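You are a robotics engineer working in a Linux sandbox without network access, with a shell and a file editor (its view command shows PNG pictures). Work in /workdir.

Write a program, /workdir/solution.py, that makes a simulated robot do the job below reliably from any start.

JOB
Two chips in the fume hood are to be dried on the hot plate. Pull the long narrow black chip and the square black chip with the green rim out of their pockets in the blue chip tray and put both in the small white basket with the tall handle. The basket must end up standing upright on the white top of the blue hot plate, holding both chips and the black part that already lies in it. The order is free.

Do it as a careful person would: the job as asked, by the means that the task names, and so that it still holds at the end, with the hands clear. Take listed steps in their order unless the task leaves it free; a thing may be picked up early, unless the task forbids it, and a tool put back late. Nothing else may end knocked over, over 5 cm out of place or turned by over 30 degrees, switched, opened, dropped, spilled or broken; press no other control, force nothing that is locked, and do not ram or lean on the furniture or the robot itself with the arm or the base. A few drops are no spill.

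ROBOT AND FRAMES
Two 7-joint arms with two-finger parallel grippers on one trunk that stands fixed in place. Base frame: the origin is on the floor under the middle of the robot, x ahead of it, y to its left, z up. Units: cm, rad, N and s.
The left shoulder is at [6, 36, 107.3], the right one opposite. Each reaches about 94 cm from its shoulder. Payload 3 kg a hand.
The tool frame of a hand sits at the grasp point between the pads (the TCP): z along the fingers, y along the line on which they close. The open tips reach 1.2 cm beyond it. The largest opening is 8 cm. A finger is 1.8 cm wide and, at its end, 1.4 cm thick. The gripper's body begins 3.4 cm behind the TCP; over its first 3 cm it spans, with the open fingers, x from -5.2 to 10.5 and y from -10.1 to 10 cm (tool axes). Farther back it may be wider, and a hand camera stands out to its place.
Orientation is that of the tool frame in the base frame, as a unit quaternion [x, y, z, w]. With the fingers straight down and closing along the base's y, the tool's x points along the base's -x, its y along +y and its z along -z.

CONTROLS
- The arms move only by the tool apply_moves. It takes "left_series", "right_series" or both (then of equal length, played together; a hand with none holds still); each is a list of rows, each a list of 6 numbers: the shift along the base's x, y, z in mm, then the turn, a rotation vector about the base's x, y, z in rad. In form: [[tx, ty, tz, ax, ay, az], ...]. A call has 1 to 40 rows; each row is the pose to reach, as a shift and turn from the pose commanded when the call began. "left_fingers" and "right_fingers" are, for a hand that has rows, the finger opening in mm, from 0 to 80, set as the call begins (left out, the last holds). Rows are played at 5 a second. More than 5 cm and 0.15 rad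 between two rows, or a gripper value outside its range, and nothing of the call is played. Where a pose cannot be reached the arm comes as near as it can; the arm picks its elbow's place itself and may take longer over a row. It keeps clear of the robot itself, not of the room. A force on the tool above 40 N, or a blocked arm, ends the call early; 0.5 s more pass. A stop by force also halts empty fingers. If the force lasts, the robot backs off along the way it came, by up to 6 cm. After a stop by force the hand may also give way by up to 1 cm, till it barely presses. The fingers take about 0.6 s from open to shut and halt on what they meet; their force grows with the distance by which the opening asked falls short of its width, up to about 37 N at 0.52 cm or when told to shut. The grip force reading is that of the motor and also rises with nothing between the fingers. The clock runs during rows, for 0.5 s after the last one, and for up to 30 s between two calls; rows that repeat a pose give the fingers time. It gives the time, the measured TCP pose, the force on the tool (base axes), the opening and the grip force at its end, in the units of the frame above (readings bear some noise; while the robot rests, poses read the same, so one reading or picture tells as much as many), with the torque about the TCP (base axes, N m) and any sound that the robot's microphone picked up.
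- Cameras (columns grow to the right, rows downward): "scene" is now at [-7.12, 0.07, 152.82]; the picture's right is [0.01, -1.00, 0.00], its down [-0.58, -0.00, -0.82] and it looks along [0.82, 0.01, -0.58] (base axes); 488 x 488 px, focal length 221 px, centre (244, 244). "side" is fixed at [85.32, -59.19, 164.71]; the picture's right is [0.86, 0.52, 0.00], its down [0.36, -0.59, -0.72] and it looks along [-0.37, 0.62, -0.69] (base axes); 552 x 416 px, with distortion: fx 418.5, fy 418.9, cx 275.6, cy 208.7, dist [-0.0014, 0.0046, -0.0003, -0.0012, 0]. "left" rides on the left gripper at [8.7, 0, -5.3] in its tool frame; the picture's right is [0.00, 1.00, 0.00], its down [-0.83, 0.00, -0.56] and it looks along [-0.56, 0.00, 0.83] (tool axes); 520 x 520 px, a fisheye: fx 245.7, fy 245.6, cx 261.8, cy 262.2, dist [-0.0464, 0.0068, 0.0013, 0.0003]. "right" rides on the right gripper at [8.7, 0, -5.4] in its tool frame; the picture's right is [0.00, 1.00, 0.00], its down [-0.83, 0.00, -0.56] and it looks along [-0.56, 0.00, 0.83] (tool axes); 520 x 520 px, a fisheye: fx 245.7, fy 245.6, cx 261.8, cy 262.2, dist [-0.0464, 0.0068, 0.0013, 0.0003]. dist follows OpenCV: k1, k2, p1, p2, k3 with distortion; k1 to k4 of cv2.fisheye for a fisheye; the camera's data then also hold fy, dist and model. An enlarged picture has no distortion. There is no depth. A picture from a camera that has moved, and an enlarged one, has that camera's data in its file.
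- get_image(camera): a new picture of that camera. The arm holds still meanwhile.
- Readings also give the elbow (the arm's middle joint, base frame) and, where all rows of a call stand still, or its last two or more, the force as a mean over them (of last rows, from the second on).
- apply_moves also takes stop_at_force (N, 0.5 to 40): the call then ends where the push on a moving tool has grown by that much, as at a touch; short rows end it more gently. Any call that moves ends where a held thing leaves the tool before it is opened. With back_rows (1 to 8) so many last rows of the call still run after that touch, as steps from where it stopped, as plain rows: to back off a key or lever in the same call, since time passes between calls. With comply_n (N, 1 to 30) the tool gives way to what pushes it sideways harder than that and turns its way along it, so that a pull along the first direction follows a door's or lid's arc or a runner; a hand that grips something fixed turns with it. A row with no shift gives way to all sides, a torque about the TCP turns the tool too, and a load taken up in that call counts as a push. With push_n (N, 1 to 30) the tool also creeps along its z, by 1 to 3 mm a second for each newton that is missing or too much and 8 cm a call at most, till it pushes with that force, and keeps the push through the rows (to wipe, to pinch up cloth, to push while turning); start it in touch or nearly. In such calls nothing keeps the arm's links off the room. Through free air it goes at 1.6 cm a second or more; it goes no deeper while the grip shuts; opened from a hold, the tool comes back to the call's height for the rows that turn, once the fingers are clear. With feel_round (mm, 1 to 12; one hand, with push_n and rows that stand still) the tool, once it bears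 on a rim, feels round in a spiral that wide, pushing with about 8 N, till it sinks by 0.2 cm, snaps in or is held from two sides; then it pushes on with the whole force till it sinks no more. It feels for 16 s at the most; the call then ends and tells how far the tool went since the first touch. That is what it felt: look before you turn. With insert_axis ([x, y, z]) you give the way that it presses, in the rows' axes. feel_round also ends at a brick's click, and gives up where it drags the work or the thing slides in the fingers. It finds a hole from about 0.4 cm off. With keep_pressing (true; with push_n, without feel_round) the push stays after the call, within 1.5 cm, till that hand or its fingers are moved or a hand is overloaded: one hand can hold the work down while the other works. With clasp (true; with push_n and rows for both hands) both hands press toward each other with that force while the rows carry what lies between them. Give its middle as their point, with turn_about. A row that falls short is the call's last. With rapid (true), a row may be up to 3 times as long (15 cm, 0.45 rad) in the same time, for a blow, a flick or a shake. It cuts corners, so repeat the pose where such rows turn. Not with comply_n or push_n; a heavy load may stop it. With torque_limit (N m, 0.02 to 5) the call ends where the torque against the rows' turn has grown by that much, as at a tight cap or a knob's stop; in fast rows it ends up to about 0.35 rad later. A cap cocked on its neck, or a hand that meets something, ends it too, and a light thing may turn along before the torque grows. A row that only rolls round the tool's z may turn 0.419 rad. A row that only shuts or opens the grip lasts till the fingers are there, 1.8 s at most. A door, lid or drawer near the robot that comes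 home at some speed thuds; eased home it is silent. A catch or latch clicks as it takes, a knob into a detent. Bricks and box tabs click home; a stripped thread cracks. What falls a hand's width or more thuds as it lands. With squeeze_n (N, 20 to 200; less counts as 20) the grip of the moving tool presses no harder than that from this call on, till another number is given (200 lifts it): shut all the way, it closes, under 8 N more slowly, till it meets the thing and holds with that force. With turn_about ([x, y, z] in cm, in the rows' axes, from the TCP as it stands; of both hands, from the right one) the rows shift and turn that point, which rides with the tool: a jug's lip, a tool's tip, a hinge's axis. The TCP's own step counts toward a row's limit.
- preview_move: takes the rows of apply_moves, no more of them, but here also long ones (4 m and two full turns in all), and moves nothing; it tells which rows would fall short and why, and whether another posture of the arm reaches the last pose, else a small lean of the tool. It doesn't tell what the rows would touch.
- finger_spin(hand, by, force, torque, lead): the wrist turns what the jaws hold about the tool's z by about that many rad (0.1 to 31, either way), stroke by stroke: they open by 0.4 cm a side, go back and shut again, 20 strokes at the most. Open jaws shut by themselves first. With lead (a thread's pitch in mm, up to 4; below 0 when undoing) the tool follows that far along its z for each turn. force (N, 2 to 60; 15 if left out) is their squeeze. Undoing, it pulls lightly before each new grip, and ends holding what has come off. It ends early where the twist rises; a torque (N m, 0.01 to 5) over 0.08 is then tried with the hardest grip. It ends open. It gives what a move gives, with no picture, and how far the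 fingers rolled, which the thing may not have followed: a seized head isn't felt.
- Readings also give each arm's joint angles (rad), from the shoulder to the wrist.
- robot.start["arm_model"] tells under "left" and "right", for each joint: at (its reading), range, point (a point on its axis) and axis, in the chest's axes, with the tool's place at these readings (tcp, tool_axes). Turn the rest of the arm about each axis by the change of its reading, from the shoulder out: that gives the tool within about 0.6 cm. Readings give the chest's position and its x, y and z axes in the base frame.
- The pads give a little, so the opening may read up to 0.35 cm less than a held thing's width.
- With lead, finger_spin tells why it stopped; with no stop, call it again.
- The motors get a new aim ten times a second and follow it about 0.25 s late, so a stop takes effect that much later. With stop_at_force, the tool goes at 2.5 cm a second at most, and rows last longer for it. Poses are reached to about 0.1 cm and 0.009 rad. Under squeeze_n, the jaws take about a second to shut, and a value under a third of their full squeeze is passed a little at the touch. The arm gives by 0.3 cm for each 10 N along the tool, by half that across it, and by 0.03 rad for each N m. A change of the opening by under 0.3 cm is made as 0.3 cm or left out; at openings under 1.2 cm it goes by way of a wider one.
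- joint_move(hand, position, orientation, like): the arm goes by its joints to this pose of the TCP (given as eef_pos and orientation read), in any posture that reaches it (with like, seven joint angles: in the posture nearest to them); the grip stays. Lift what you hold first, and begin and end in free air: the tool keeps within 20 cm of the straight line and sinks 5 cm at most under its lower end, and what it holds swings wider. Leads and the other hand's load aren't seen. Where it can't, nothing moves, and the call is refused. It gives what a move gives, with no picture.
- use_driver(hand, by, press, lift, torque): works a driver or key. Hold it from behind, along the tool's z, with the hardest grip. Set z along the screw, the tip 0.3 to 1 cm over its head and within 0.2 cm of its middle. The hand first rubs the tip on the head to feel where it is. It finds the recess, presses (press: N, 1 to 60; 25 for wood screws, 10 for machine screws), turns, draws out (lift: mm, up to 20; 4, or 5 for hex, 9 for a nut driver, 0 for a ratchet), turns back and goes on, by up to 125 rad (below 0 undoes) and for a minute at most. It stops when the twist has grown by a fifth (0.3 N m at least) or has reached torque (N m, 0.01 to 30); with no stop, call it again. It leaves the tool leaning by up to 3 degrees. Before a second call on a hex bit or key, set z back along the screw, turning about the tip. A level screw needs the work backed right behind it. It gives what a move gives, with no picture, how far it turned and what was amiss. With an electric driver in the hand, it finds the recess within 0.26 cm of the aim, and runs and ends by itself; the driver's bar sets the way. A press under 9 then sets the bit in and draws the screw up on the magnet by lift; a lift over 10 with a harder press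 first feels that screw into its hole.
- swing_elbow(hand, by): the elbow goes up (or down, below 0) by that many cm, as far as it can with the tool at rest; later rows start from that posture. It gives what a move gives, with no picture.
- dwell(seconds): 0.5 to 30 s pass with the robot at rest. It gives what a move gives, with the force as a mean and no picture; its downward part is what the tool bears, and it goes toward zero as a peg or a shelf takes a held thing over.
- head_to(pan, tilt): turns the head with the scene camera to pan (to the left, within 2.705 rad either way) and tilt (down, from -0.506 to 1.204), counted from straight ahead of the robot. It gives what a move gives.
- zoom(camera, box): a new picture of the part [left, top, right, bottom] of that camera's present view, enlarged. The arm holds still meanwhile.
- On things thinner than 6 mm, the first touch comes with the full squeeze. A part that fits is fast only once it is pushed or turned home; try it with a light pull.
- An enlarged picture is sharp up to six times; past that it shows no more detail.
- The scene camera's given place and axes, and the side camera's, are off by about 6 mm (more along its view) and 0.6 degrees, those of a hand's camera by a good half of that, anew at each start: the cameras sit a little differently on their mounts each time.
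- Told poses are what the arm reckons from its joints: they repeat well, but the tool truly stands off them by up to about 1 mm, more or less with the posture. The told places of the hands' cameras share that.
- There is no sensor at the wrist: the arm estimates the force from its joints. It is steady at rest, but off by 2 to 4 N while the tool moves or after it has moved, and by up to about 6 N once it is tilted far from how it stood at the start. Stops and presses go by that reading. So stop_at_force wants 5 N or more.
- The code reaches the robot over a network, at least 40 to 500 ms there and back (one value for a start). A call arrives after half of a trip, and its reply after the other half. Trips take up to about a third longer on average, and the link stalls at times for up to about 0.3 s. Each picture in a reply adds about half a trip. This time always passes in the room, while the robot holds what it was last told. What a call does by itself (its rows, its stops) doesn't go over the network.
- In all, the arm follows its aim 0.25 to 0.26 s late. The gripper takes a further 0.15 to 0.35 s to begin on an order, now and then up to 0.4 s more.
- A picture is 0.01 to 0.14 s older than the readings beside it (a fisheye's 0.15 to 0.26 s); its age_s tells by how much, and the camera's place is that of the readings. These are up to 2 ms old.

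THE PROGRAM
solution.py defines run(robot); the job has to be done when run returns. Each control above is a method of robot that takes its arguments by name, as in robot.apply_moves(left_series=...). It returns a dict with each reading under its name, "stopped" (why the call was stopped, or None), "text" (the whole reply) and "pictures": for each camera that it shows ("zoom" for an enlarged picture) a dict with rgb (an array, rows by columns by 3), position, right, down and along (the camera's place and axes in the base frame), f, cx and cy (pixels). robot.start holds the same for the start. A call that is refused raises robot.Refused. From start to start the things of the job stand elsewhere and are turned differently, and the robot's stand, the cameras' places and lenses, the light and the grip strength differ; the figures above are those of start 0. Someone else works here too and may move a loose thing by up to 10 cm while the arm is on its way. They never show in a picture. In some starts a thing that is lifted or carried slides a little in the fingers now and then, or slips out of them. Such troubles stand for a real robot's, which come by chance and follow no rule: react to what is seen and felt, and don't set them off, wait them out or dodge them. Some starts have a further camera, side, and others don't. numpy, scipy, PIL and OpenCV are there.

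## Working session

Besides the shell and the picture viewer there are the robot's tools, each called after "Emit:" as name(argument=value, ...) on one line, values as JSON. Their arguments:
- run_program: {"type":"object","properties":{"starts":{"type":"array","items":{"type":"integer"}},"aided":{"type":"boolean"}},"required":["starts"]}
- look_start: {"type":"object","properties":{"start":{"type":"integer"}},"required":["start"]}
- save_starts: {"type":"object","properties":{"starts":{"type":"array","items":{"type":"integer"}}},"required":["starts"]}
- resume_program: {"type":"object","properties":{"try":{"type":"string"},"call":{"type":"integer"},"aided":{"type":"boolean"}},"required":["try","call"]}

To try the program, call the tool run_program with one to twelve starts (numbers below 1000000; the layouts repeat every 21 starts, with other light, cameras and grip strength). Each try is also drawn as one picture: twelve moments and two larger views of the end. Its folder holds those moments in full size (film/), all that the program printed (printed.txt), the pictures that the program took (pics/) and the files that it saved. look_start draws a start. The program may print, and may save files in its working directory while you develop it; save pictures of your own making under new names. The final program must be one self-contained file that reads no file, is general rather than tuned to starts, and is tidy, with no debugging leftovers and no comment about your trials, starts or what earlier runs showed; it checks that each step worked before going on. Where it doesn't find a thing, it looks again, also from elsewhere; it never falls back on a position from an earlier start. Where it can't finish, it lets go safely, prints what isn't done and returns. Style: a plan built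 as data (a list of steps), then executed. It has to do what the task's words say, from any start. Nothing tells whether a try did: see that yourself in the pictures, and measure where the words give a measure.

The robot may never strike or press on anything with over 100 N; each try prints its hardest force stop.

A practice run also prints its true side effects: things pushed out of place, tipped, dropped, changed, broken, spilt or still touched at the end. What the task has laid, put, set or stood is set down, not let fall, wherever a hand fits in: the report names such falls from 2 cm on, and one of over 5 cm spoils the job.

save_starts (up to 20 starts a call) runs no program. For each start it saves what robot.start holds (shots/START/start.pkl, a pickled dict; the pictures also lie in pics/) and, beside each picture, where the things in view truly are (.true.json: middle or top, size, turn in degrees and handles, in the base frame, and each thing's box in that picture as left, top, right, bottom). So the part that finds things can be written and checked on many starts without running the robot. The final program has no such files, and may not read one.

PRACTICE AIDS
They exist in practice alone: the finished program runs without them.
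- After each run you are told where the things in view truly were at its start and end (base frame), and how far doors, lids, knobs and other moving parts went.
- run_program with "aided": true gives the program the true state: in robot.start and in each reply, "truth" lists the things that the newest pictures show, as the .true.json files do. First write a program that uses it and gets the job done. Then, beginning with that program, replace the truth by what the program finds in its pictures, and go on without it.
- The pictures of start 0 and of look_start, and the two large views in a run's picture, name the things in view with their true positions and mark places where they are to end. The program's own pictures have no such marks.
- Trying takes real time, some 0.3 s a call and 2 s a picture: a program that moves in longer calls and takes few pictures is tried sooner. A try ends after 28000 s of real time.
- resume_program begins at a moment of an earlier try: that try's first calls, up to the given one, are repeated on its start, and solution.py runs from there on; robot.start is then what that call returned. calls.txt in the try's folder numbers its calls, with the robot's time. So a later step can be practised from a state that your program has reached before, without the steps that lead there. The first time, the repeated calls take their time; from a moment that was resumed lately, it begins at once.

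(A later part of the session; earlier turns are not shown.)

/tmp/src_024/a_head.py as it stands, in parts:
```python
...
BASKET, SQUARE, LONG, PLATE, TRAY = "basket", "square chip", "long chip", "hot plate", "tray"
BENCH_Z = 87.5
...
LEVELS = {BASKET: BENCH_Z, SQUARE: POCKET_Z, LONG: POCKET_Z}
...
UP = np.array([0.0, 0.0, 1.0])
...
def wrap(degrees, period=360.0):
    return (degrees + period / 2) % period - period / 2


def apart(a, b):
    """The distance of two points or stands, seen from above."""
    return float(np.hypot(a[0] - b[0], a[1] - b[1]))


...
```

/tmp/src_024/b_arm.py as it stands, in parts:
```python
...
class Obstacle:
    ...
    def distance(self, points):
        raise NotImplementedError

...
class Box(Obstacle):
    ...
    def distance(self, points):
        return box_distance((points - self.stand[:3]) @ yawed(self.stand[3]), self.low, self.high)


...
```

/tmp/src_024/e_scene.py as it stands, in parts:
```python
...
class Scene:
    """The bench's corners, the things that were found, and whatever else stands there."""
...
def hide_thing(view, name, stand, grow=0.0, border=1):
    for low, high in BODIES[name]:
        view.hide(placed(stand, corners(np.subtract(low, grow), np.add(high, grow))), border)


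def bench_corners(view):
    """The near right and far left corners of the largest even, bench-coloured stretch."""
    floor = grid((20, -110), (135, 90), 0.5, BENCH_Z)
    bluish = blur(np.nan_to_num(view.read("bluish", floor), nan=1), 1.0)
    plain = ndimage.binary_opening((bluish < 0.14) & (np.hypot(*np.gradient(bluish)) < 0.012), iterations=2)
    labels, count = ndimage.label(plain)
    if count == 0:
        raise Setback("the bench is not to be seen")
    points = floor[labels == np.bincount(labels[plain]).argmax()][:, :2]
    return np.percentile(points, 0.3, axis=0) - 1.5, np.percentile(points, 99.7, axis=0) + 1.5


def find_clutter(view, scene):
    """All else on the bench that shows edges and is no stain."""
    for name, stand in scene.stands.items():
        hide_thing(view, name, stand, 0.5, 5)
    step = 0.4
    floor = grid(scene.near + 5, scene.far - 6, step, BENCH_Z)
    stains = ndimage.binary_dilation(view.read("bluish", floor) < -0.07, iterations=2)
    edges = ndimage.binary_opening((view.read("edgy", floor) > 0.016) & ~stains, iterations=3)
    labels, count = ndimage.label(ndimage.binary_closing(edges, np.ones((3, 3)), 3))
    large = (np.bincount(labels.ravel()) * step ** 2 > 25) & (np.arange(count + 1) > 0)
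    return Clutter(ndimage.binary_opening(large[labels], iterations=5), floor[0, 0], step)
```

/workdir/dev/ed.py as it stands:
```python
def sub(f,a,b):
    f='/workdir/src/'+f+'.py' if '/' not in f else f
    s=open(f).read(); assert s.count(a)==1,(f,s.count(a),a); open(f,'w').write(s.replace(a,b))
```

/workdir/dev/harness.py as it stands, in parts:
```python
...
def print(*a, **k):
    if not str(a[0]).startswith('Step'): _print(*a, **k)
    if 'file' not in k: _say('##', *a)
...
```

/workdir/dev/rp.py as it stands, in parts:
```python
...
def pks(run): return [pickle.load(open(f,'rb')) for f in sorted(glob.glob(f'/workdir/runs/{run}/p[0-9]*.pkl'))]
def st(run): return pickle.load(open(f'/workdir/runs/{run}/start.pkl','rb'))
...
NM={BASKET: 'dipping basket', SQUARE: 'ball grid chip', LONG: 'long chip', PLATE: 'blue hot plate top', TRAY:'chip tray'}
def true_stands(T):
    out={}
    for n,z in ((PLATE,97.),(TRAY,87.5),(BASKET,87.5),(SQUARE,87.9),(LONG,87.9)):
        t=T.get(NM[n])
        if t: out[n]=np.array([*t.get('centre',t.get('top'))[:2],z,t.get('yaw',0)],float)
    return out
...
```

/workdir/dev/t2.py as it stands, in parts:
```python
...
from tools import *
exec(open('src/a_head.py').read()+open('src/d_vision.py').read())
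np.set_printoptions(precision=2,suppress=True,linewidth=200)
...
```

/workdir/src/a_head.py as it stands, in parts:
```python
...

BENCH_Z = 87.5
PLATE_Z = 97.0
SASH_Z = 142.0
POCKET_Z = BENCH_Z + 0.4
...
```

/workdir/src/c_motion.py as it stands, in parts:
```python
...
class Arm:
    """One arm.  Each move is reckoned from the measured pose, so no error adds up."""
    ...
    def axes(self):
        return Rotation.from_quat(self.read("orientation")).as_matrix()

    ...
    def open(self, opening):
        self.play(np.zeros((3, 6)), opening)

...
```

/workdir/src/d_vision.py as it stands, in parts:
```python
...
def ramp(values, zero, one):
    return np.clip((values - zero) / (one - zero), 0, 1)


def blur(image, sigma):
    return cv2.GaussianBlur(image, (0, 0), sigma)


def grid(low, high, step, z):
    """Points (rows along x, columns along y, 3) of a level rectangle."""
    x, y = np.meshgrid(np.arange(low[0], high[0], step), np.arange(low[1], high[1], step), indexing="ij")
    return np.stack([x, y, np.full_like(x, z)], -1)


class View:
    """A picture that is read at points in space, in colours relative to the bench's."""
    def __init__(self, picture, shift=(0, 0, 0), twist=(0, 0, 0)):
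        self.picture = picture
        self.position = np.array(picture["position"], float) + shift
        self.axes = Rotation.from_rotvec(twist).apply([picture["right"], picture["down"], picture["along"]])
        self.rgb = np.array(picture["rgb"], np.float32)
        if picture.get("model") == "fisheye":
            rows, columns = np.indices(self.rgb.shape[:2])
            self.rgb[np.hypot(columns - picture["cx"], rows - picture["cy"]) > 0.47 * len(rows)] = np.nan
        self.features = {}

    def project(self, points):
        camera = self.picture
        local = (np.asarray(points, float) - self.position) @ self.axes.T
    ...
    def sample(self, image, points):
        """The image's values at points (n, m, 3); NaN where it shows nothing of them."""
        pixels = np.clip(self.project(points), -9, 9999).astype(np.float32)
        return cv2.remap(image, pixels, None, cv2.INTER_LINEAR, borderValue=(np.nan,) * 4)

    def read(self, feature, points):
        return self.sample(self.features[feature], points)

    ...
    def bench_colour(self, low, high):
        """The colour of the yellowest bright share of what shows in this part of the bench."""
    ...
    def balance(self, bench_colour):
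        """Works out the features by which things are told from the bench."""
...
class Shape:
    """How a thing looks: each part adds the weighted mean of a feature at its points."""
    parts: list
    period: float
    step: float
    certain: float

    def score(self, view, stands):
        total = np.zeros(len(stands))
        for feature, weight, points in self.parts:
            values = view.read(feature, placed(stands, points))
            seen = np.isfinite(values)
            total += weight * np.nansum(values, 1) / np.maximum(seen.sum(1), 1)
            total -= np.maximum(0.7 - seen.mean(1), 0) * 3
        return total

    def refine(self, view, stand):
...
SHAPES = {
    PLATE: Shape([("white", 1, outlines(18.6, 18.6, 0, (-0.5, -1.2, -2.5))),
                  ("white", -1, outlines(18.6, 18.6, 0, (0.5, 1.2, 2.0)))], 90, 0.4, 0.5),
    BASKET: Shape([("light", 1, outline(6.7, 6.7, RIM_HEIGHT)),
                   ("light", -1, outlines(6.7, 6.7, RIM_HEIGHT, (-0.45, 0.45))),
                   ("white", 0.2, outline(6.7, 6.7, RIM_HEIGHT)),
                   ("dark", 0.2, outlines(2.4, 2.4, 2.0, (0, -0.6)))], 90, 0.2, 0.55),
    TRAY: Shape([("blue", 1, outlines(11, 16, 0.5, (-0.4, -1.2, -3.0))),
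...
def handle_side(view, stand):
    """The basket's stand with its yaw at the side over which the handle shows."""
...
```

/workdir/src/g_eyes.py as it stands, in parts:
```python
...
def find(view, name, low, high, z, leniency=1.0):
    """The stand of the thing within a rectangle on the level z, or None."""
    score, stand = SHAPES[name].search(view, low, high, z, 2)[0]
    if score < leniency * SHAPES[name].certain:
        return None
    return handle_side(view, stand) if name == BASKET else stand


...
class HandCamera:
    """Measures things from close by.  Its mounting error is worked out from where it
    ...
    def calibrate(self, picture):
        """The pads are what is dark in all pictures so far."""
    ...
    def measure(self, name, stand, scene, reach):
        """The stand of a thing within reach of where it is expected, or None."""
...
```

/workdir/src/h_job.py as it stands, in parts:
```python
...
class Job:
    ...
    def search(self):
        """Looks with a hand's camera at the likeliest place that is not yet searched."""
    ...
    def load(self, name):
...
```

```bash
cd /workdir && cat > dev/mkset.py <<'E'
"""collects labelled pictures"""
exec(open('/workdir/dev/rp.py').read())
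r,c=np.indices((520,520)); M=np.hypot(r-260,c-260)<230
wides,zooms,hands=[],[],[]
for d in sorted(sum([glob.glob('/workdir/runs/'+g) for g in sys.argv[1:]],[])):
    run=d.split('/')[-1]
    try: S=st(run)
    except: continue
    P=pks(run); W=[p for p in P if p['control']=='zoom' and p['args']['box'][2]-p['args']['box'][0]>250]
    if not W or run=='024_start74': continue
    level=S['pictures']['scene']['rgb'].mean()/146 if run!='026_start100' else 1.5
    for w in (W[0],W[len(W)//2],W[-1]):
        T=w['truth']
        wides.append(dict(run=run,n=w['n'],pic=w['pics']['zoom'],level=level,T=T,close=[]))
        for p in P:
            if w['n']<p['n']:
                if p['control']!='zoom' or p in W[:0] or p['args']['box'][2]-p['args']['box'][0]>250: break
                wides[-1]['close'].append(p['pics']['zoom']); wides[-1]['T']=p['truth']
    for p in P:
        if 'measure' in p and p['true'] is not None:
            h=p['args']['camera']
            hands.append(dict(run=run,p=p,level=S['pictures'][h]['rgb'][M].mean()/150,hand=h))
pickle.dump((wides,hands),open('/tmp/set.pkl','wb')); print(len(wides),len(hands))
E
python3 dev/mkset.py '019*' '020*' '024*' '026*' && cat > dev/xh.py <<'E'
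"""head vision under changed exposure"""
exec(open('/workdir/dev/rp.py').read())
from multiprocessing import Pool
wides,hands=pickle.load(open('/tmp/set.pkl','rb'))
def lit(pic,g): return {**pic,'rgb':np.clip(pic['rgb']*g,0,255).astype(np.uint8)}
def one(a):
    i,G=a; w=wides[i]; g=G/w['level']; out=[]
    if g<1 and w['level']>1.3: return out
    T=true_stands(w['T']); tag=w['run'][4:]+':%d'%w['n']
    for n in (BASKET,SQUARE,LONG):
        if n in T and w['T'][NM[n]]['centre'][2]>97: T[n][2]=97.
    wide=View(lit(w['pic'],g)); colour=wide.bench_colour((55,-40),(100,30)); sc=Scene(*bench_corners(wide.balance(colour)))
    P=T[PLATE]; out.append(('near x',sc.near[0]-P[0],tag)); out.append(('near y',sc.near[1]-P[1],tag)); out.append(('far y',sc.far[1]-P[1],tag))
    low,high=sc.near+2,np.minimum(sc.far-2,(105,np.inf))
    s,p=SHAPES[PLATE].search(wide,low,high,97.,2)[0]; out.append(('plate',s if apart(p,P)<3 else -1,tag)); out.append(('plate err',apart(p,P),tag))
    off=np.array([*(p-P)[:2],0,0]) if apart(p,P)<3 else np.zeros(4)
    sc.stands={n:t+off for n,t in T.items()}; sc.stands[PLATE][3]=0
    if TRAY in T: sc.stands[TRAY][3]+=90
    loose=[n for n in (SQUARE,LONG) if apart(T[n],T[BASKET])>4.5]
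    on=SHAPES[BASKET].search(wide,P[:2]-8,P[:2]+8,97.,1); hide_thing(wide,PLATE,sc.stands[PLATE],1.0)
    if TRAY in T:
        s,p=SHAPES[TRAY].search(wide,low,high,87.5,2)[0]; out.append(('tray',s if apart(p,T[TRAY])<3 else -1,tag))
    for n in [BASKET]+loose:
        H=sorted((on if n==BASKET else [])+SHAPES[n].search(wide,low,high,LEVELS[n],5),key=lambda e:-e[0])
        k=[j for j,(s,p) in enumerate(H) if apart(p,sc.stands[n])<3 and p[2]==T[n][2]]
        out.append(('hint '+n,H[k[0]][0] if k else -1,tag)); out.append(('rank '+n,k[0] if k else 9,tag))
        hide_thing(wide,n,sc.stands[n],0.8 if n==BASKET else 0,0)
        t=sc.stands[n]
        for pic in w['close']:
            v=View(lit(pic,g)); c=v.project(t[:3]+(8*UP if n==BASKET else 0))
            if np.abs(c-244).max()<70 and 0<v.project(t[:3])[1]<480:
                v.balance(colour)
                if n!=BASKET: hide_thing(v,BASKET,sc.stands[BASKET],0.1)
                if n==LONG and SQUARE in loose: hide_thing(v,SQUARE,sc.stands[SQUARE],0.1)
                s,p=SHAPES[n].search(v,t[:2]-3,t[:2]+3,t[2],2)[0]; nm=n+(' on plate' if t[2]>90 else '')
                out.append(('close '+nm,s if apart(p,t)<2 and abs(wrap(p[3]-t[3],SHAPES[n].period))<15 else -1,tag))
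                if n==BASKET: out.append(('handle ok '+nm,float(abs(wrap(HS(v,p)[3]-t[3]))<30),tag))
                break
    cl=find_clutter(wide,sc)
    out.append(('glass',max(cl.distance(np.array([[P[0]+dx,P[1]+dy,88.]]))[0] for dx,dy in ((28,-57),(10,-70))),tag))
    out.append(('clutter cm2',(cl.gaps==0).sum()*0.16,tag))
    return out
HS=handle_side
def table(res,keys=None):
    R={}
    for o in res:
        for k,v,t in o: R.setdefault(k,[]).append((float(v),t))
    for k,v in sorted(R.items()):
        if keys and not any(x in k for x in keys): continue
        v.sort(); x=np.array([a for a,_ in v])
        print('  %-26s n%3d'%(k,len(x)),('mean %.2f'%x.mean()) if 'ok' in k else np.percentile(x,[0,5,50,95,100]).round(2),v[0][1],v[-1][1])
if __name__=='__main__':
    cv2.setNumThreads(1)
    for G in map(float,sys.argv[1].split(',')):
        with Pool(2) as pool: res=pool.map(one,[(i,G) for i in range(0,len(wides),int(os.environ.get('EVERY',2)))])
        print('gain',G); table(res,sys.argv[2:])
E
export OMP_NUM_THREADS=1 OPENBLAS_NUM_THREADS=1; time python3 dev/xh.py 1,1.5,1.75
```

```text
96 312
gain 1.0
  close basket               n 30 [0.89 0.89 0.94 1.   1.  ] start45:72 start70:69
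  close basket on plate      n 16 [0.76 0.77 0.82 0.87 0.87] start61:164 start49:160
  close long chip            n 19 [0.61 0.67 0.79 0.85 0.86] start79:63 start69:9
  close square chip          n 30 [0.67 0.97 1.07 1.2  1.2 ] start105:200 start62:9
  clutter cm2                n 46 [ 698.88  711.44  938.4  1270.4  1659.52] start61:9 start104:9
  far y                      n 46 [21.5  21.62 34.   36.   36.5 ] start104:217 start61:9
  glass                      n 46 [ 0.    0.    0.    0.06 15.17] start101:131 start55:9
  handle ok basket           n 30 mean 1.00 start101:131 start79:63
  handle ok basket on plate  n 16 mean 1.00 start102:343 start73:274
  hint basket                n 46 [0.48 0.5  0.61 0.79 0.85] start58:100 start103:84
  hint long chip             n 20 [-0.08  0.3   0.46  0.57  0.57] start101:131 start63:9
  hint square chip           n 30 [0.44 0.48 0.6  0.67 0.69] start59:9 start103:84
  near x                     n 46 [-22.5 -22.5 -22.  -20.5 -20. ] start104:217 start58:100
  near y                     n 46 [-108.   -107.75 -104.5  -102.   -101.5 ] start105:200 start45:72
  plate                      n 46 [0.82 0.84 0.92 0.97 0.98] start61:164 start57:9
  plate err                  n 46 [0.37 0.39 0.82 1.54 1.62] start73:9 start61:164
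  rank basket                n 46 [0. 0. 0. 0. 0.] start101:131 start79:63
  rank long chip             n 20 [0.  0.  0.  0.2 4. ] start102:9 start101:131
  rank square chip           n 30 [0. 0. 0. 0. 0.] start101:131 start79:63
  tray                       n 35 [0.85 0.9  0.95 0.99 1.  ] start59:9 start53:186
gain 1.5
  close basket               n 31 [-1.    0.57  0.7   0.81  0.84] start58:100 start49:9
  close basket on plate      n 17 [0.53 0.54 0.66 0.71 0.73] start100:661 start44:156
  close long chip            n 20 [0.61 0.62 0.79 0.86 0.86] start79:63 start69:9
  close square chip          n 31 [0.95 0.98 1.13 1.28 1.29] start44:9 start103:84
  clutter cm2                n 48 [  20.96  109.02  566.64  956.61 1123.68] start54:69 start62:166
  far y                      n 48 [-29.    3.5  34.   36.   36.5] start49:9 start61:9
  glass                      n 48 [ 0.    0.    0.   17.98 60.18] start101:131 start54:69
  handle ok basket           n 31 mean 1.00 start100:9 start79:63
  handle ok basket on plate  n 17 mean 1.00 start100:661 start73:274
  hint basket                n 48 [-1.    0.36  0.52  0.59  0.66] start49:9 start44:156
  hint long chip             n 21 [-1.   -1.    0.44  0.55  0.56] start49:9 start63:9
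  hint square chip           n 31 [-1.    0.43  0.59  0.67  0.69] start56:65 start103:84
  near x                     n 48 [-32.   -24.48 -18.    -3.7    2.  ] start58:100 start73:274
  near y                     n 48 [-108.   -107.65 -104.    -67.18  -34.  ] start105:200 start54:69
  plate                      n 48 [-1.    0.57  0.87  0.95  0.97] start49:9 start45:72
  plate err                  n 48 [ 0.35  0.4   0.89  2.01 36.8 ] start73:9 start49:9
  rank basket                n 48 [0. 0. 0. 0. 9.] start100:661 start49:9
  rank long chip             n 21 [0. 0. 0. 9. 9.] start100:9 start56:65
  rank square chip           n 31 [0. 0. 0. 0. 9.] start100:9 start56:65
  tray                       n 36 [-1.   -1.    0.94  0.99  1.  ] start55:169 start53:186
gain 1.75
  close basket               n 31 [-1.   -1.    0.35  0.56  0.67] start55:9 start44:9
  close basket on plate      n 16 [0.3  0.3  0.36 0.53 0.64] start105:200 start44:156
  close long chip            n 19 [0.63 0.64 0.79 0.84 0.86] start100:9 start59:424
  close square chip          n 31 [-1.    0.03  1.25  1.32  1.33] start58:100 start103:84
  clutter cm2                n 48 [  17.12   28.93  171.92 1267.34 1780.96] start79:63 start65:494
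  far y                      n 48 [22.   28.   34.   75.17 88.  ] start56:65 start73:274
  glass                      n 48 [ 0.    5.98 31.68 57.98 60.9 ] start44:156 start73:274
  handle ok basket           n 31 mean 0.71 start101:131 start79:63
  handle ok basket on plate  n 16 mean 1.00 start100:661 start73:274
  hint basket                n 48 [-1.   -0.57  0.27  0.36  0.58] start58:100 start44:156
  hint long chip             n 21 [-1.   -1.    0.44  0.58  0.59] start44:9 start63:9
  hint square chip           n 31 [-1.   -1.    0.6   0.7   0.72] start44:9 start105:200
  near x                     n 48 [-57.5  -54.82 -33.25 -12.88  -1.  ] start73:274 start44:9
  near y                     n 48 [-133.  -107.5 -102.5  -98.5  -64.5] start69:179 start44:9
  plate                      n 48 [-1.   -1.   -1.    0.58  0.95] start100:661 start44:9
  plate err                  n 48 [ 0.55  0.7   7.35 60.06 64.75] start44:156 start73:274
  rank basket                n 48 [0.   0.   0.   6.55 9.  ] start100:661 start69:9
  rank long chip             n 21 [0. 0. 0. 9. 9.] start102:9 start69:9
  rank square chip           n 31 [0. 0. 0. 9. 9.] start100:9 start69:9
  tray                       n 36 [-1.    0.37  0.54  0.77  0.89] start69:179 start60:74
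real	1m41.311s
user	3m8.419s
sys	0m4.813s
```

```bash
cd /workdir && cat > dev/v5.py <<'E'
exec(open('/workdir/dev/xh.py').read().split("def one")[0])
from PIL import Image
cols=[]
for spec in sys.argv[1:]:
    tag,G=spec.split('@'); w=[w for w in wides if w['run'][9:]+':%d'%w['n']==tag][0]
    wide=View(lit(w['pic'],float(G)/w['level'])); colour=wide.bench_colour((55,-40),(100,30)); near,far=bench_corners(wide.balance(colour))
    g=grid((20,-120),(150,90),0.5,87.5)[::-1,::-1]
    a=np.nan_to_num(wide.sample(wide.rgb,g)).astype(np.uint8).copy()
    f=lambda p:(int((90-p[1])*2),int((150-p[0])*2))
    cv2.rectangle(a,f(near),f(far),(255,0,0),1)
    b=np.clip(np.nan_to_num(wide.read('bluish',g))*600+100,0,255).astype(np.uint8)
    cols.append(np.vstack([a,np.dstack([b]*3)])); print(spec,colour)
n=3; cols+=[np.zeros_like(cols[0])]*(-len(cols)%n)
Image.fromarray(np.vstack([np.hstack(cols[i:i+n]) for i in range(0,len(cols),n)])).save('/tmp/s.png')
E
python3 dev/v5.py 49:9@1 49:9@1.5 54:69@1.5 104:217@1 100:9@1.5 58:100@1.5
```

```text
49:9@1 [179.12 182.05 141.22]
49:9@1.5 [254.9  255.   202.12]
54:69@1.5 [255.   255.   191.02]
104:217@1 [190.84 192.2  153.83]
100:9@1.5 [254.07 254.17 219.  ]
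58:100@1.5 [255.   255.   243.28]
```

View /tmp/s.png

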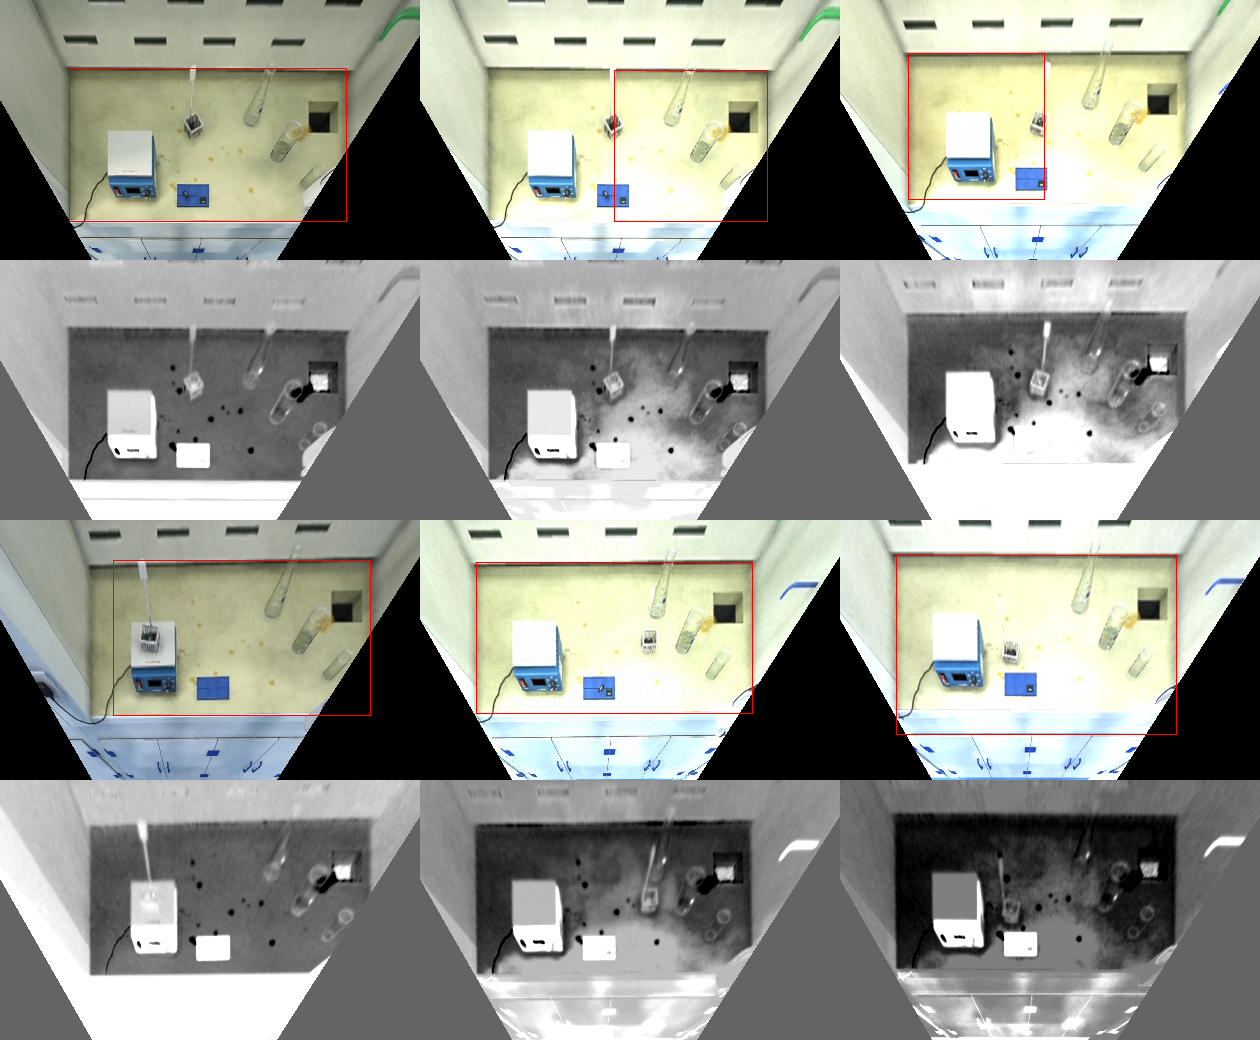

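```bash
cd /workdir && cat > dev/xa.py <<'E'
"""hand vision under changed exposure"""
exec(open('/workdir/dev/xh.py').read().split("def one")[0])
exec('def table'+open('/workdir/dev/xh.py').read().split("def table")[1].split("if __name__")[0])
class FakeLink:
    def __init__(s,reading): s.reading=reading
_starts={}
def one(a):
    run,hand,G=a; S=st(run); out=[]
    items=[h for h in hands if h['run']==run and h['hand']==hand]; g=G/items[0]['level']
    link=FakeLink(dict(S)); arm=Arm(link,hand); cam=HandCamera(arm); cam.calibrate(lit(S['pictures'][hand],g))
    want={h['p']['n'] for h in items}
    for p in pks(run):
        if hand not in p['pics']: continue
        link.reading.update(p['reading']); pic=lit(p['pics'][hand],g); tag=run[4:]+':%d'%p['n']
        if 'measure' not in p:
            if arm.opening>7.9: cam.calibrate(pic)
            continue
        if p['n'] not in want or p['found'] is None or apart(p['found'],p['true'])>1.5: continue
        name,t=p['measure'],p['true']; cam.picture=lambda: pic
        sc=Scene(np.zeros(2),np.zeros(2),p['stands']); got={}
        def spy(view,name,low,high,z,len=1): got['r']=SHAPES[name].search(view,low,high,z,2)[0]; got['v']=view; return None
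        globals()['find']=spy
        try: cam.measure(name,p['expected'] if p['extra'][0]<8 else t,sc,3)
        except Setback as e: out.append(('score '+name,-2,tag)); continue
        s,f=got['r']; ok=apart(f,t)<1 and abs(wrap(f[3]-t[3],SHAPES[name].period))<12
        out.append(('score '+name,s if ok else -1,tag))
        if ok: out.append(('err '+name,apart(f,t),tag))
        if ok and name==BASKET: out.append(('handle ok',float(abs(wrap(handle_side(got['v'],f)[3]-t[3]))<30),tag))
    return out
if __name__=='__main__':
    cv2.setNumThreads(1)
    for G in map(float,sys.argv[1].split(',')):
        jobs=sorted({(h['run'],h['hand'],G) for h in hands})[::int(os.environ.get('EVERY',1))]
        with Pool(2) as pool: res=pool.map(one,jobs)
        print('gain',G); table(res,sys.argv[2:])
E
export OMP_NUM_THREADS=1 OPENBLAS_NUM_THREADS=1; time python3 dev/xa.py 0.65,1,1.4,1.6
```

```text
gain 0.65
  err basket                 n147 [0.01 0.03 0.13 0.4  0.72] start56:138 start104:193
  err long chip              n 45 [0.03 0.04 0.1  0.27 0.53] start44:41 start101:265
  err square chip            n 79 [0.   0.02 0.1  0.21 0.23] start65:310 start57:117
  handle ok                  n147 mean 0.76 start100:118 start79:41
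  score basket               n147 [0.59 0.71 0.86 0.94 0.99] start100:319 start54:129
  score long chip            n 45 [0.6  0.65 0.78 0.85 0.91] start56:75 start65:67
  score square chip          n 79 [0.7  0.75 0.87 1.   1.12] start59:90 start102:256
gain 1.0
  err basket                 n147 [0.01 0.03 0.13 0.4  0.72] start56:138 start104:193
  err long chip              n 45 [0.03 0.05 0.1  0.27 0.51] start44:41 start101:265
  err square chip            n 79 [0.   0.02 0.1  0.21 0.23] start65:310 start57:117
  handle ok                  n147 mean 0.77 start100:118 start79:41
  score basket               n147 [0.61 0.72 0.87 0.95 1.01] start100:319 start54:129
  score long chip            n 45 [0.64 0.7  0.78 0.85 0.92] start56:75 start65:67
  score square chip          n 79 [0.7  0.78 0.89 1.03 1.16] start59:90 start102:256
gain 1.4
  err basket                 n147 [0.01 0.03 0.14 0.43 0.72] start59:114 start104:193
  err long chip              n 45 [0.01 0.04 0.11 0.28 0.51] start67:41 start101:265
  err square chip            n 79 [0.   0.01 0.09 0.2  0.25] start65:310 start57:117
  handle ok                  n147 mean 0.68 start100:118 start79:41
  score basket               n147 [0.35 0.41 0.77 0.9  1.  ] start104:54 start55:145
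  score long chip            n 45 [0.59 0.69 0.78 0.86 0.92] start56:75 start65:67
  score square chip          n 79 [0.76 0.81 0.94 1.21 1.3 ] start62:19 start64:190
gain 1.6
  err basket                 n147 [0.02 0.03 0.16 0.42 0.79] start64:234 start104:193
  err long chip              n 45 [0.03 0.04 0.1  0.27 0.49] start44:41 start101:265
  err square chip            n 79 [0.01 0.02 0.09 0.18 0.26] start100:19 start57:117
  handle ok                  n147 mean 0.61 start100:118 start79:41
  score basket               n147 [0.27 0.31 0.57 0.84 0.97] start59:377 start55:145
  score long chip            n 45 [0.64 0.68 0.79 0.88 0.91] start45:41 start65:67
  score square chip          n 79 [0.79 0.91 1.19 1.33 1.39] start62:19 start64:190
real	0m55.809s
user	1m35.422s
sys	0m5.918s
```

```bash
cd /workdir && cat > /tmp/e.py <<'E'
exec(open('/workdir/dev/ed.py').read())
s=open('/workdir/src/e_scene.py').read()
a=s.index('def bench_corners'); b=s.index('def find_clutter')
s=s[:a]+'''def dip(profile, places, size):
    """Where a profile steps down and, about size further on, up again."""
    slope = np.nan_to_num(ndimage.gaussian_filter1d(profile, 2, order=1))
    steps = np.tanh(slope / 0.015)
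    fit = steps - steps[:, None] - ((places - places[:, None] - size) / 5) ** 2
    return places[list(np.unravel_index(fit.argmax(), fit.shape))]


def bench_corners(view):
    """The near right and far left corners of the hood's bench, which is yellower than all round it."""
    floor = grid((20, -125), (150, 90), 0.5, BENCH_Z)
    xs, ys = floor[:, 0, 0], floor[0, :, 1]
    bluish = np.ma.masked_invalid(np.clip(view.read("bluish", floor), -0.3, 0.3))
    front, back = dip(np.ma.median(bluish[:, np.abs(ys + 15) < 45], 1).filled(np.nan), xs, BENCH_SIZE[0])
    right, left = dip(np.ma.median(bluish[np.abs(xs - back + 14) < 11], 0).filled(np.nan), ys, BENCH_SIZE[1])
    return np.array([front, right]), np.array([back, left])


'''+s[b:]
open('/workdir/src/e_scene.py','w').write(s)
sub('a_head','BENCH_Z = 87.5\n','BENCH_Z = 87.5\nBENCH_SIZE = (76.0, 139.0)\n')
sub('d_vision','''        self.features = {}

''','''        self.features = {}
        self.glare = 0.0    # 1 where even the bench is burnt out to white

''')
sub('d_vision','''        self.features = {
            "bluish"''','''        self.glare = ramp(bench_colour[2], 170, 235)
        self.features = {
            "bluish"''')
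sub('d_vision','''    certain: float

''','''    certain: float
    fading: float = 0.0     # the share of its score that a white thing loses in glare

''')
sub('d_vision','90, 0.4, 0.5),','90, 0.4, 0.5, 0.4),')
sub('d_vision','90, 0.2, 0.55)','90, 0.2, 0.52, 0.4)')
sub('g_eyes','''    score, stand = SHAPES[name].search(view, low, high, z, 2)[0]
    if score < leniency * SHAPES[name].certain:''','''    shape = SHAPES[name]
    score, stand = shape.search(view, low, high, z, 2)[0]
    if score < leniency * shape.certain * (1 - shape.fading * view.glare):''')
f='/workdir/dev/xh.py'
sub(f,"out.append(('far y',sc.far[1]-P[1],tag))","out.append(('far y',sc.far[1]-P[1],tag)); out.append(('far x',sc.far[0]-P[0],tag))")
sub(f,"out.append(('close '+nm,s if","s/=SHAPES[n].certain*(1-SHAPES[n].fading*v.glare)\n                out.append(('close '+nm,s if")
sub(f,"    cl=find_clutter","""    for pic in w['close']:
        v=View(lit(pic,g)).balance(colour); ray=v.axes.T@[(244-pic['cx'])/pic['f'],(244-pic['cy'])/pic['fy' if 'fy' in pic else 'f'],1]; c=v.position+ray*(89-v.position[2])/ray[2]
        if apart(c,T[BASKET])>14:
            s,p=SHAPES[BASKET].search(v,c[:2]-3,c[:2]+3,87.5,2)[0]; out.append(('false basket',s/SHAPES[BASKET].certain/(1-SHAPES[BASKET].fading*v.glare),tag+str(p[:2].round())))
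    cl=find_clutter""")
f='/workdir/dev/xa.py'
sub(f,"        out.append(('score '+name,s if","        s/=0.75*SHAPES[name].certain*(1-SHAPES[name].fading*got['v'].glare)\n        out.append(('score '+name,s if")
E
python3 /tmp/e.py; export OMP_NUM_THREADS=1 OPENBLAS_NUM_THREADS=1; python3 dev/xh.py 0.7,1,1.35,1.55 near far plate 'close basket' false glass 'hint basket' handle; python3 dev/xa.py 1,1.3,1.55 'score basket'
```

```text
gain 0.7
  close basket               n 30 [1.69 1.7  1.79 1.9  1.9 ] start45:72 start70:69
  close basket on plate      n 16 [1.44 1.47 1.56 1.66 1.66] start61:164 start49:160
  false basket               n117 [0.14 0.18 0.37 0.6  1.36] start67:227[ 99. -39.] start61:164[73. 22.]
  far x                      n 46 [52.   52.12 54.   56.5  57.  ] start59:35 start58:100
  far y                      n 46 [32.5 32.5 34.  36.5 36.5] start104:217 start63:9
  glass                      n 46 [ 0.    0.    0.    0.   15.21] start101:131 start55:9
  handle ok basket           n 30 mean 1.00 start101:131 start79:63
  handle ok basket on plate  n 16 mean 1.00 start102:343 start73:274
  hint basket                n 46 [0.47 0.49 0.6  0.78 0.83] start58:100 start103:84
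  near x                     n 46 [-23.5  -23.38 -22.   -20.   -19.5 ] start59:35 start58:100
  near y                     n 46 [-108.   -107.38 -105.   -103.   -102.5 ] start53:186 start63:9
  plate                      n 46 [0.81 0.84 0.92 0.97 0.97] start61:164 start57:9
  plate err                  n 46 [0.37 0.4  0.82 1.55 1.91] start73:9 start61:9
gain 1.0
  close basket               n 30 [1.7  1.71 1.8  1.92 1.93] start45:72 start70:69
  close basket on plate      n 16 [1.45 1.48 1.58 1.67 1.68] start61:164 start49:160
  false basket               n117 [0.14 0.18 0.37 0.62 1.37] start67:227[ 99. -39.] start61:164[73. 22.]
  far x                      n 46 [52.   52.12 54.   56.5  57.  ] start59:35 start58:100
  far y                      n 46 [32.5 32.5 34.  36.5 36.5] start104:217 start63:9
  glass                      n 46 [ 0.    0.    0.    0.   15.17] start101:131 start55:9
  handle ok basket           n 30 mean 1.00 start101:131 start79:63
  handle ok basket on plate  n 16 mean 1.00 start102:343 start73:274
  hint basket                n 46 [0.48 0.5  0.61 0.79 0.85] start58:100 start103:84
  near x                     n 46 [-23.5  -23.38 -22.   -20.   -19.5 ] start59:35 start58:100
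  near y                     n 46 [-108.   -107.38 -105.   -103.   -102.5 ] start53:186 start63:9
  plate                      n 46 [0.82 0.84 0.92 0.97 0.98] start61:164 start57:9
  plate err                  n 46 [0.37 0.39 0.82 1.54 1.91] start73:9 start61:9
gain 1.35
  close basket               n 30 [1.58 1.61 1.77 2.01 2.07] start79:63 start58:100
  close basket on plate      n 16 [1.46 1.51 1.61 1.7  1.73] start61:164 start104:217
  false basket               n117 [0.17 0.22 0.45 0.83 1.43] start67:227[ 99. -39.] start61:164[73. 22.]
  far x                      n 46 [52.   52.12 54.   56.38 57.  ] start59:35 start58:100
  far y                      n 46 [32.5 32.5 34.  36.5 36.5] start104:217 start63:9
  glass                      n 46 [ 0.    0.    0.    0.   15.14] start101:131 start55:9
  handle ok basket           n 30 mean 1.00 start101:131 start79:63
  handle ok basket on plate  n 16 mean 1.00 start102:343 start73:274
  hint basket                n 46 [0.47 0.5  0.58 0.66 0.72] start58:100 start44:156
  near x                     n 46 [-23.5  -23.38 -22.   -20.5  -20.  ] start59:35 start58:100
  near y                     n 46 [-108.   -107.38 -105.   -103.   -102.5 ] start53:186 start63:9
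  plate                      n 46 [0.79 0.82 0.9  0.96 0.97] start61:164 start57:9
  plate err                  n 46 [0.25 0.35 0.8  1.62 1.75] start105:200 start63:178
gain 1.55
  close basket               n 31 [-1.    0.21  1.67  1.99  2.03] start103:84 start49:9
  close basket on plate      n 17 [1.34 1.35 1.58 1.74 1.76] start105:200 start55:169
  false basket               n125 [0.08 0.23 0.52 0.95 1.5 ] start100:661[110. -69.] start61:164[73. 22.]
  far x                      n 48 [52.   52.   53.5  56.65 70.  ] start102:9 start64:105
  far y                      n 48 [32.5  32.5  34.25 36.5  36.5 ] start104:217 start63:9
  glass                      n 48 [ 0.    0.    0.   29.93 31.85] start101:131 start58:100
  handle ok basket           n 31 mean 1.00 start100:9 start79:63
  handle ok basket on plate  n 17 mean 1.00 start100:661 start73:274
  hint basket                n 48 [-1.    0.34  0.47  0.57  0.65] start58:100 start44:156
  near x                     n 48 [-25.5 -25.5 -23.5 -20.5  -7.5] start104:9 start64:105
  near y                     n 48 [-108.   -107.32 -105.   -102.68 -102.5 ] start53:186 start64:105
  plate                      n 48 [0.16 0.35 0.82 0.95 0.97] start58:100 start57:9
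  plate err                  n 48 [0.35 0.4  1.07 1.92 2.53] start73:274 start58:100
gain 1.0
  score basket               n147 [1.55 1.84 2.25 2.45 2.59] start100:319 start54:129
gain 1.3
  score basket               n147 [1.74 1.99 2.31 2.54 2.7 ] start100:319 start67:178
gain 1.55
  score basket               n147 [1.22 1.43 2.2  2.57 2.67] start59:377 start100:438
```

```bash
cd /workdir && cat > /tmp/e.py <<'E'
exec(open('/workdir/dev/ed.py').read())
sub('d_vision','''        self.features = {
            "bluish": bluish,
            "edgy": np.sqrt(blur((blur(red, 0.8) - blur(red, 2.0)) ** 2, 2.0)),''','''        shade = (red + self.glare * blue).astype(np.float32)
        self.features = {
            "bluish": bluish,
            "edgy": np.sqrt(blur((blur(shade, 0.8) - blur(shade, 2.0)) ** 2, 2.0)),''')
E
python3 /tmp/e.py; export OMP_NUM_THREADS=1 OPENBLAS_NUM_THREADS=1; python3 dev/xh.py 1,1.3,1.5 glass clutter
```

```text
gain 1.0
  clutter cm2                n 46 [ 700.    740.4   950.88 1305.24 1355.52] start61:9 start104:9
  glass                      n 46 [ 0.    0.    0.    0.   15.17] start101:131 start55:9
gain 1.3
  clutter cm2                n 46 [ 764.32  835.52 1132.72 1803.52 1886.08] start65:494 start58:100
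  glass                      n 46 [ 0.    0.    0.    0.   15.01] start101:131 start55:9
gain 1.5
  clutter cm2                n 48 [  32.48  197.34  967.6  1676.63 1834.24] start58:100 start55:169
  glass                      n 48 [ 0.    0.    0.   17.41 31.49] start101:131 start58:100
```

```bash
cd /workdir && cat > dev/v6.py <<'E'
exec(open('/workdir/dev/xh.py').read().split("def one")[0])
from PIL import Image
cols=[]
for spec in sys.argv[1:]:
    tag,G=spec.split('@'); w=[w for w in wides if w['run'][9:]+':%d'%w['n']==tag][0]
    wide=View(lit(w['pic'],float(G)/w['level'])); colour=wide.bench_colour((55,-40),(100,30)); sc=Scene(*bench_corners(wide.balance(colour)))
    g=grid((30,-110),(140,70),0.45,87.5)[::-1,::-1]
    a=np.nan_to_num(wide.sample(wide.rgb,g)).astype(np.uint8).copy()
    T=true_stands(w['T']); P=T[PLATE]
    s,p=SHAPES[PLATE].search(wide,P[:2]-4,P[:2]+4,97.,2)[0]; off=np.array([*(p-P)[:2],0,0])
    if w['T'][NM[BASKET]]['centre'][2]>97: T[BASKET][2]=97.
    sc.stands={n:t+off for n,t in T.items()}; sc.stands[PLATE][3]=0
    t=find(wide,TRAY,sc.near,sc.far,87.5); sc.stands[TRAY]=t
    cl=find_clutter(wide,sc); m=(cl.distance(g)<0.2).astype(np.uint8)
    cv2.drawContours(a,cv2.findContours(m,cv2.RETR_LIST,cv2.CHAIN_APPROX_NONE)[0],-1,(255,0,0),1); cols.append(a)
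n=3; cols+=[np.zeros_like(cols[0])]*(-len(cols)%n)
Image.fromarray(np.vstack([np.hstack(cols[i:i+n]) for i in range(0,len(cols),n)])).save('/tmp/s.png')
E
python3 dev/v6.py 55:9@1 58:100@1.3 55:169@1.5 100:9@1.5 104:9@1 62:9@1.3 49:9@1.5 54:69@1.5 65:494@1.4
```

```text
(no output)
```

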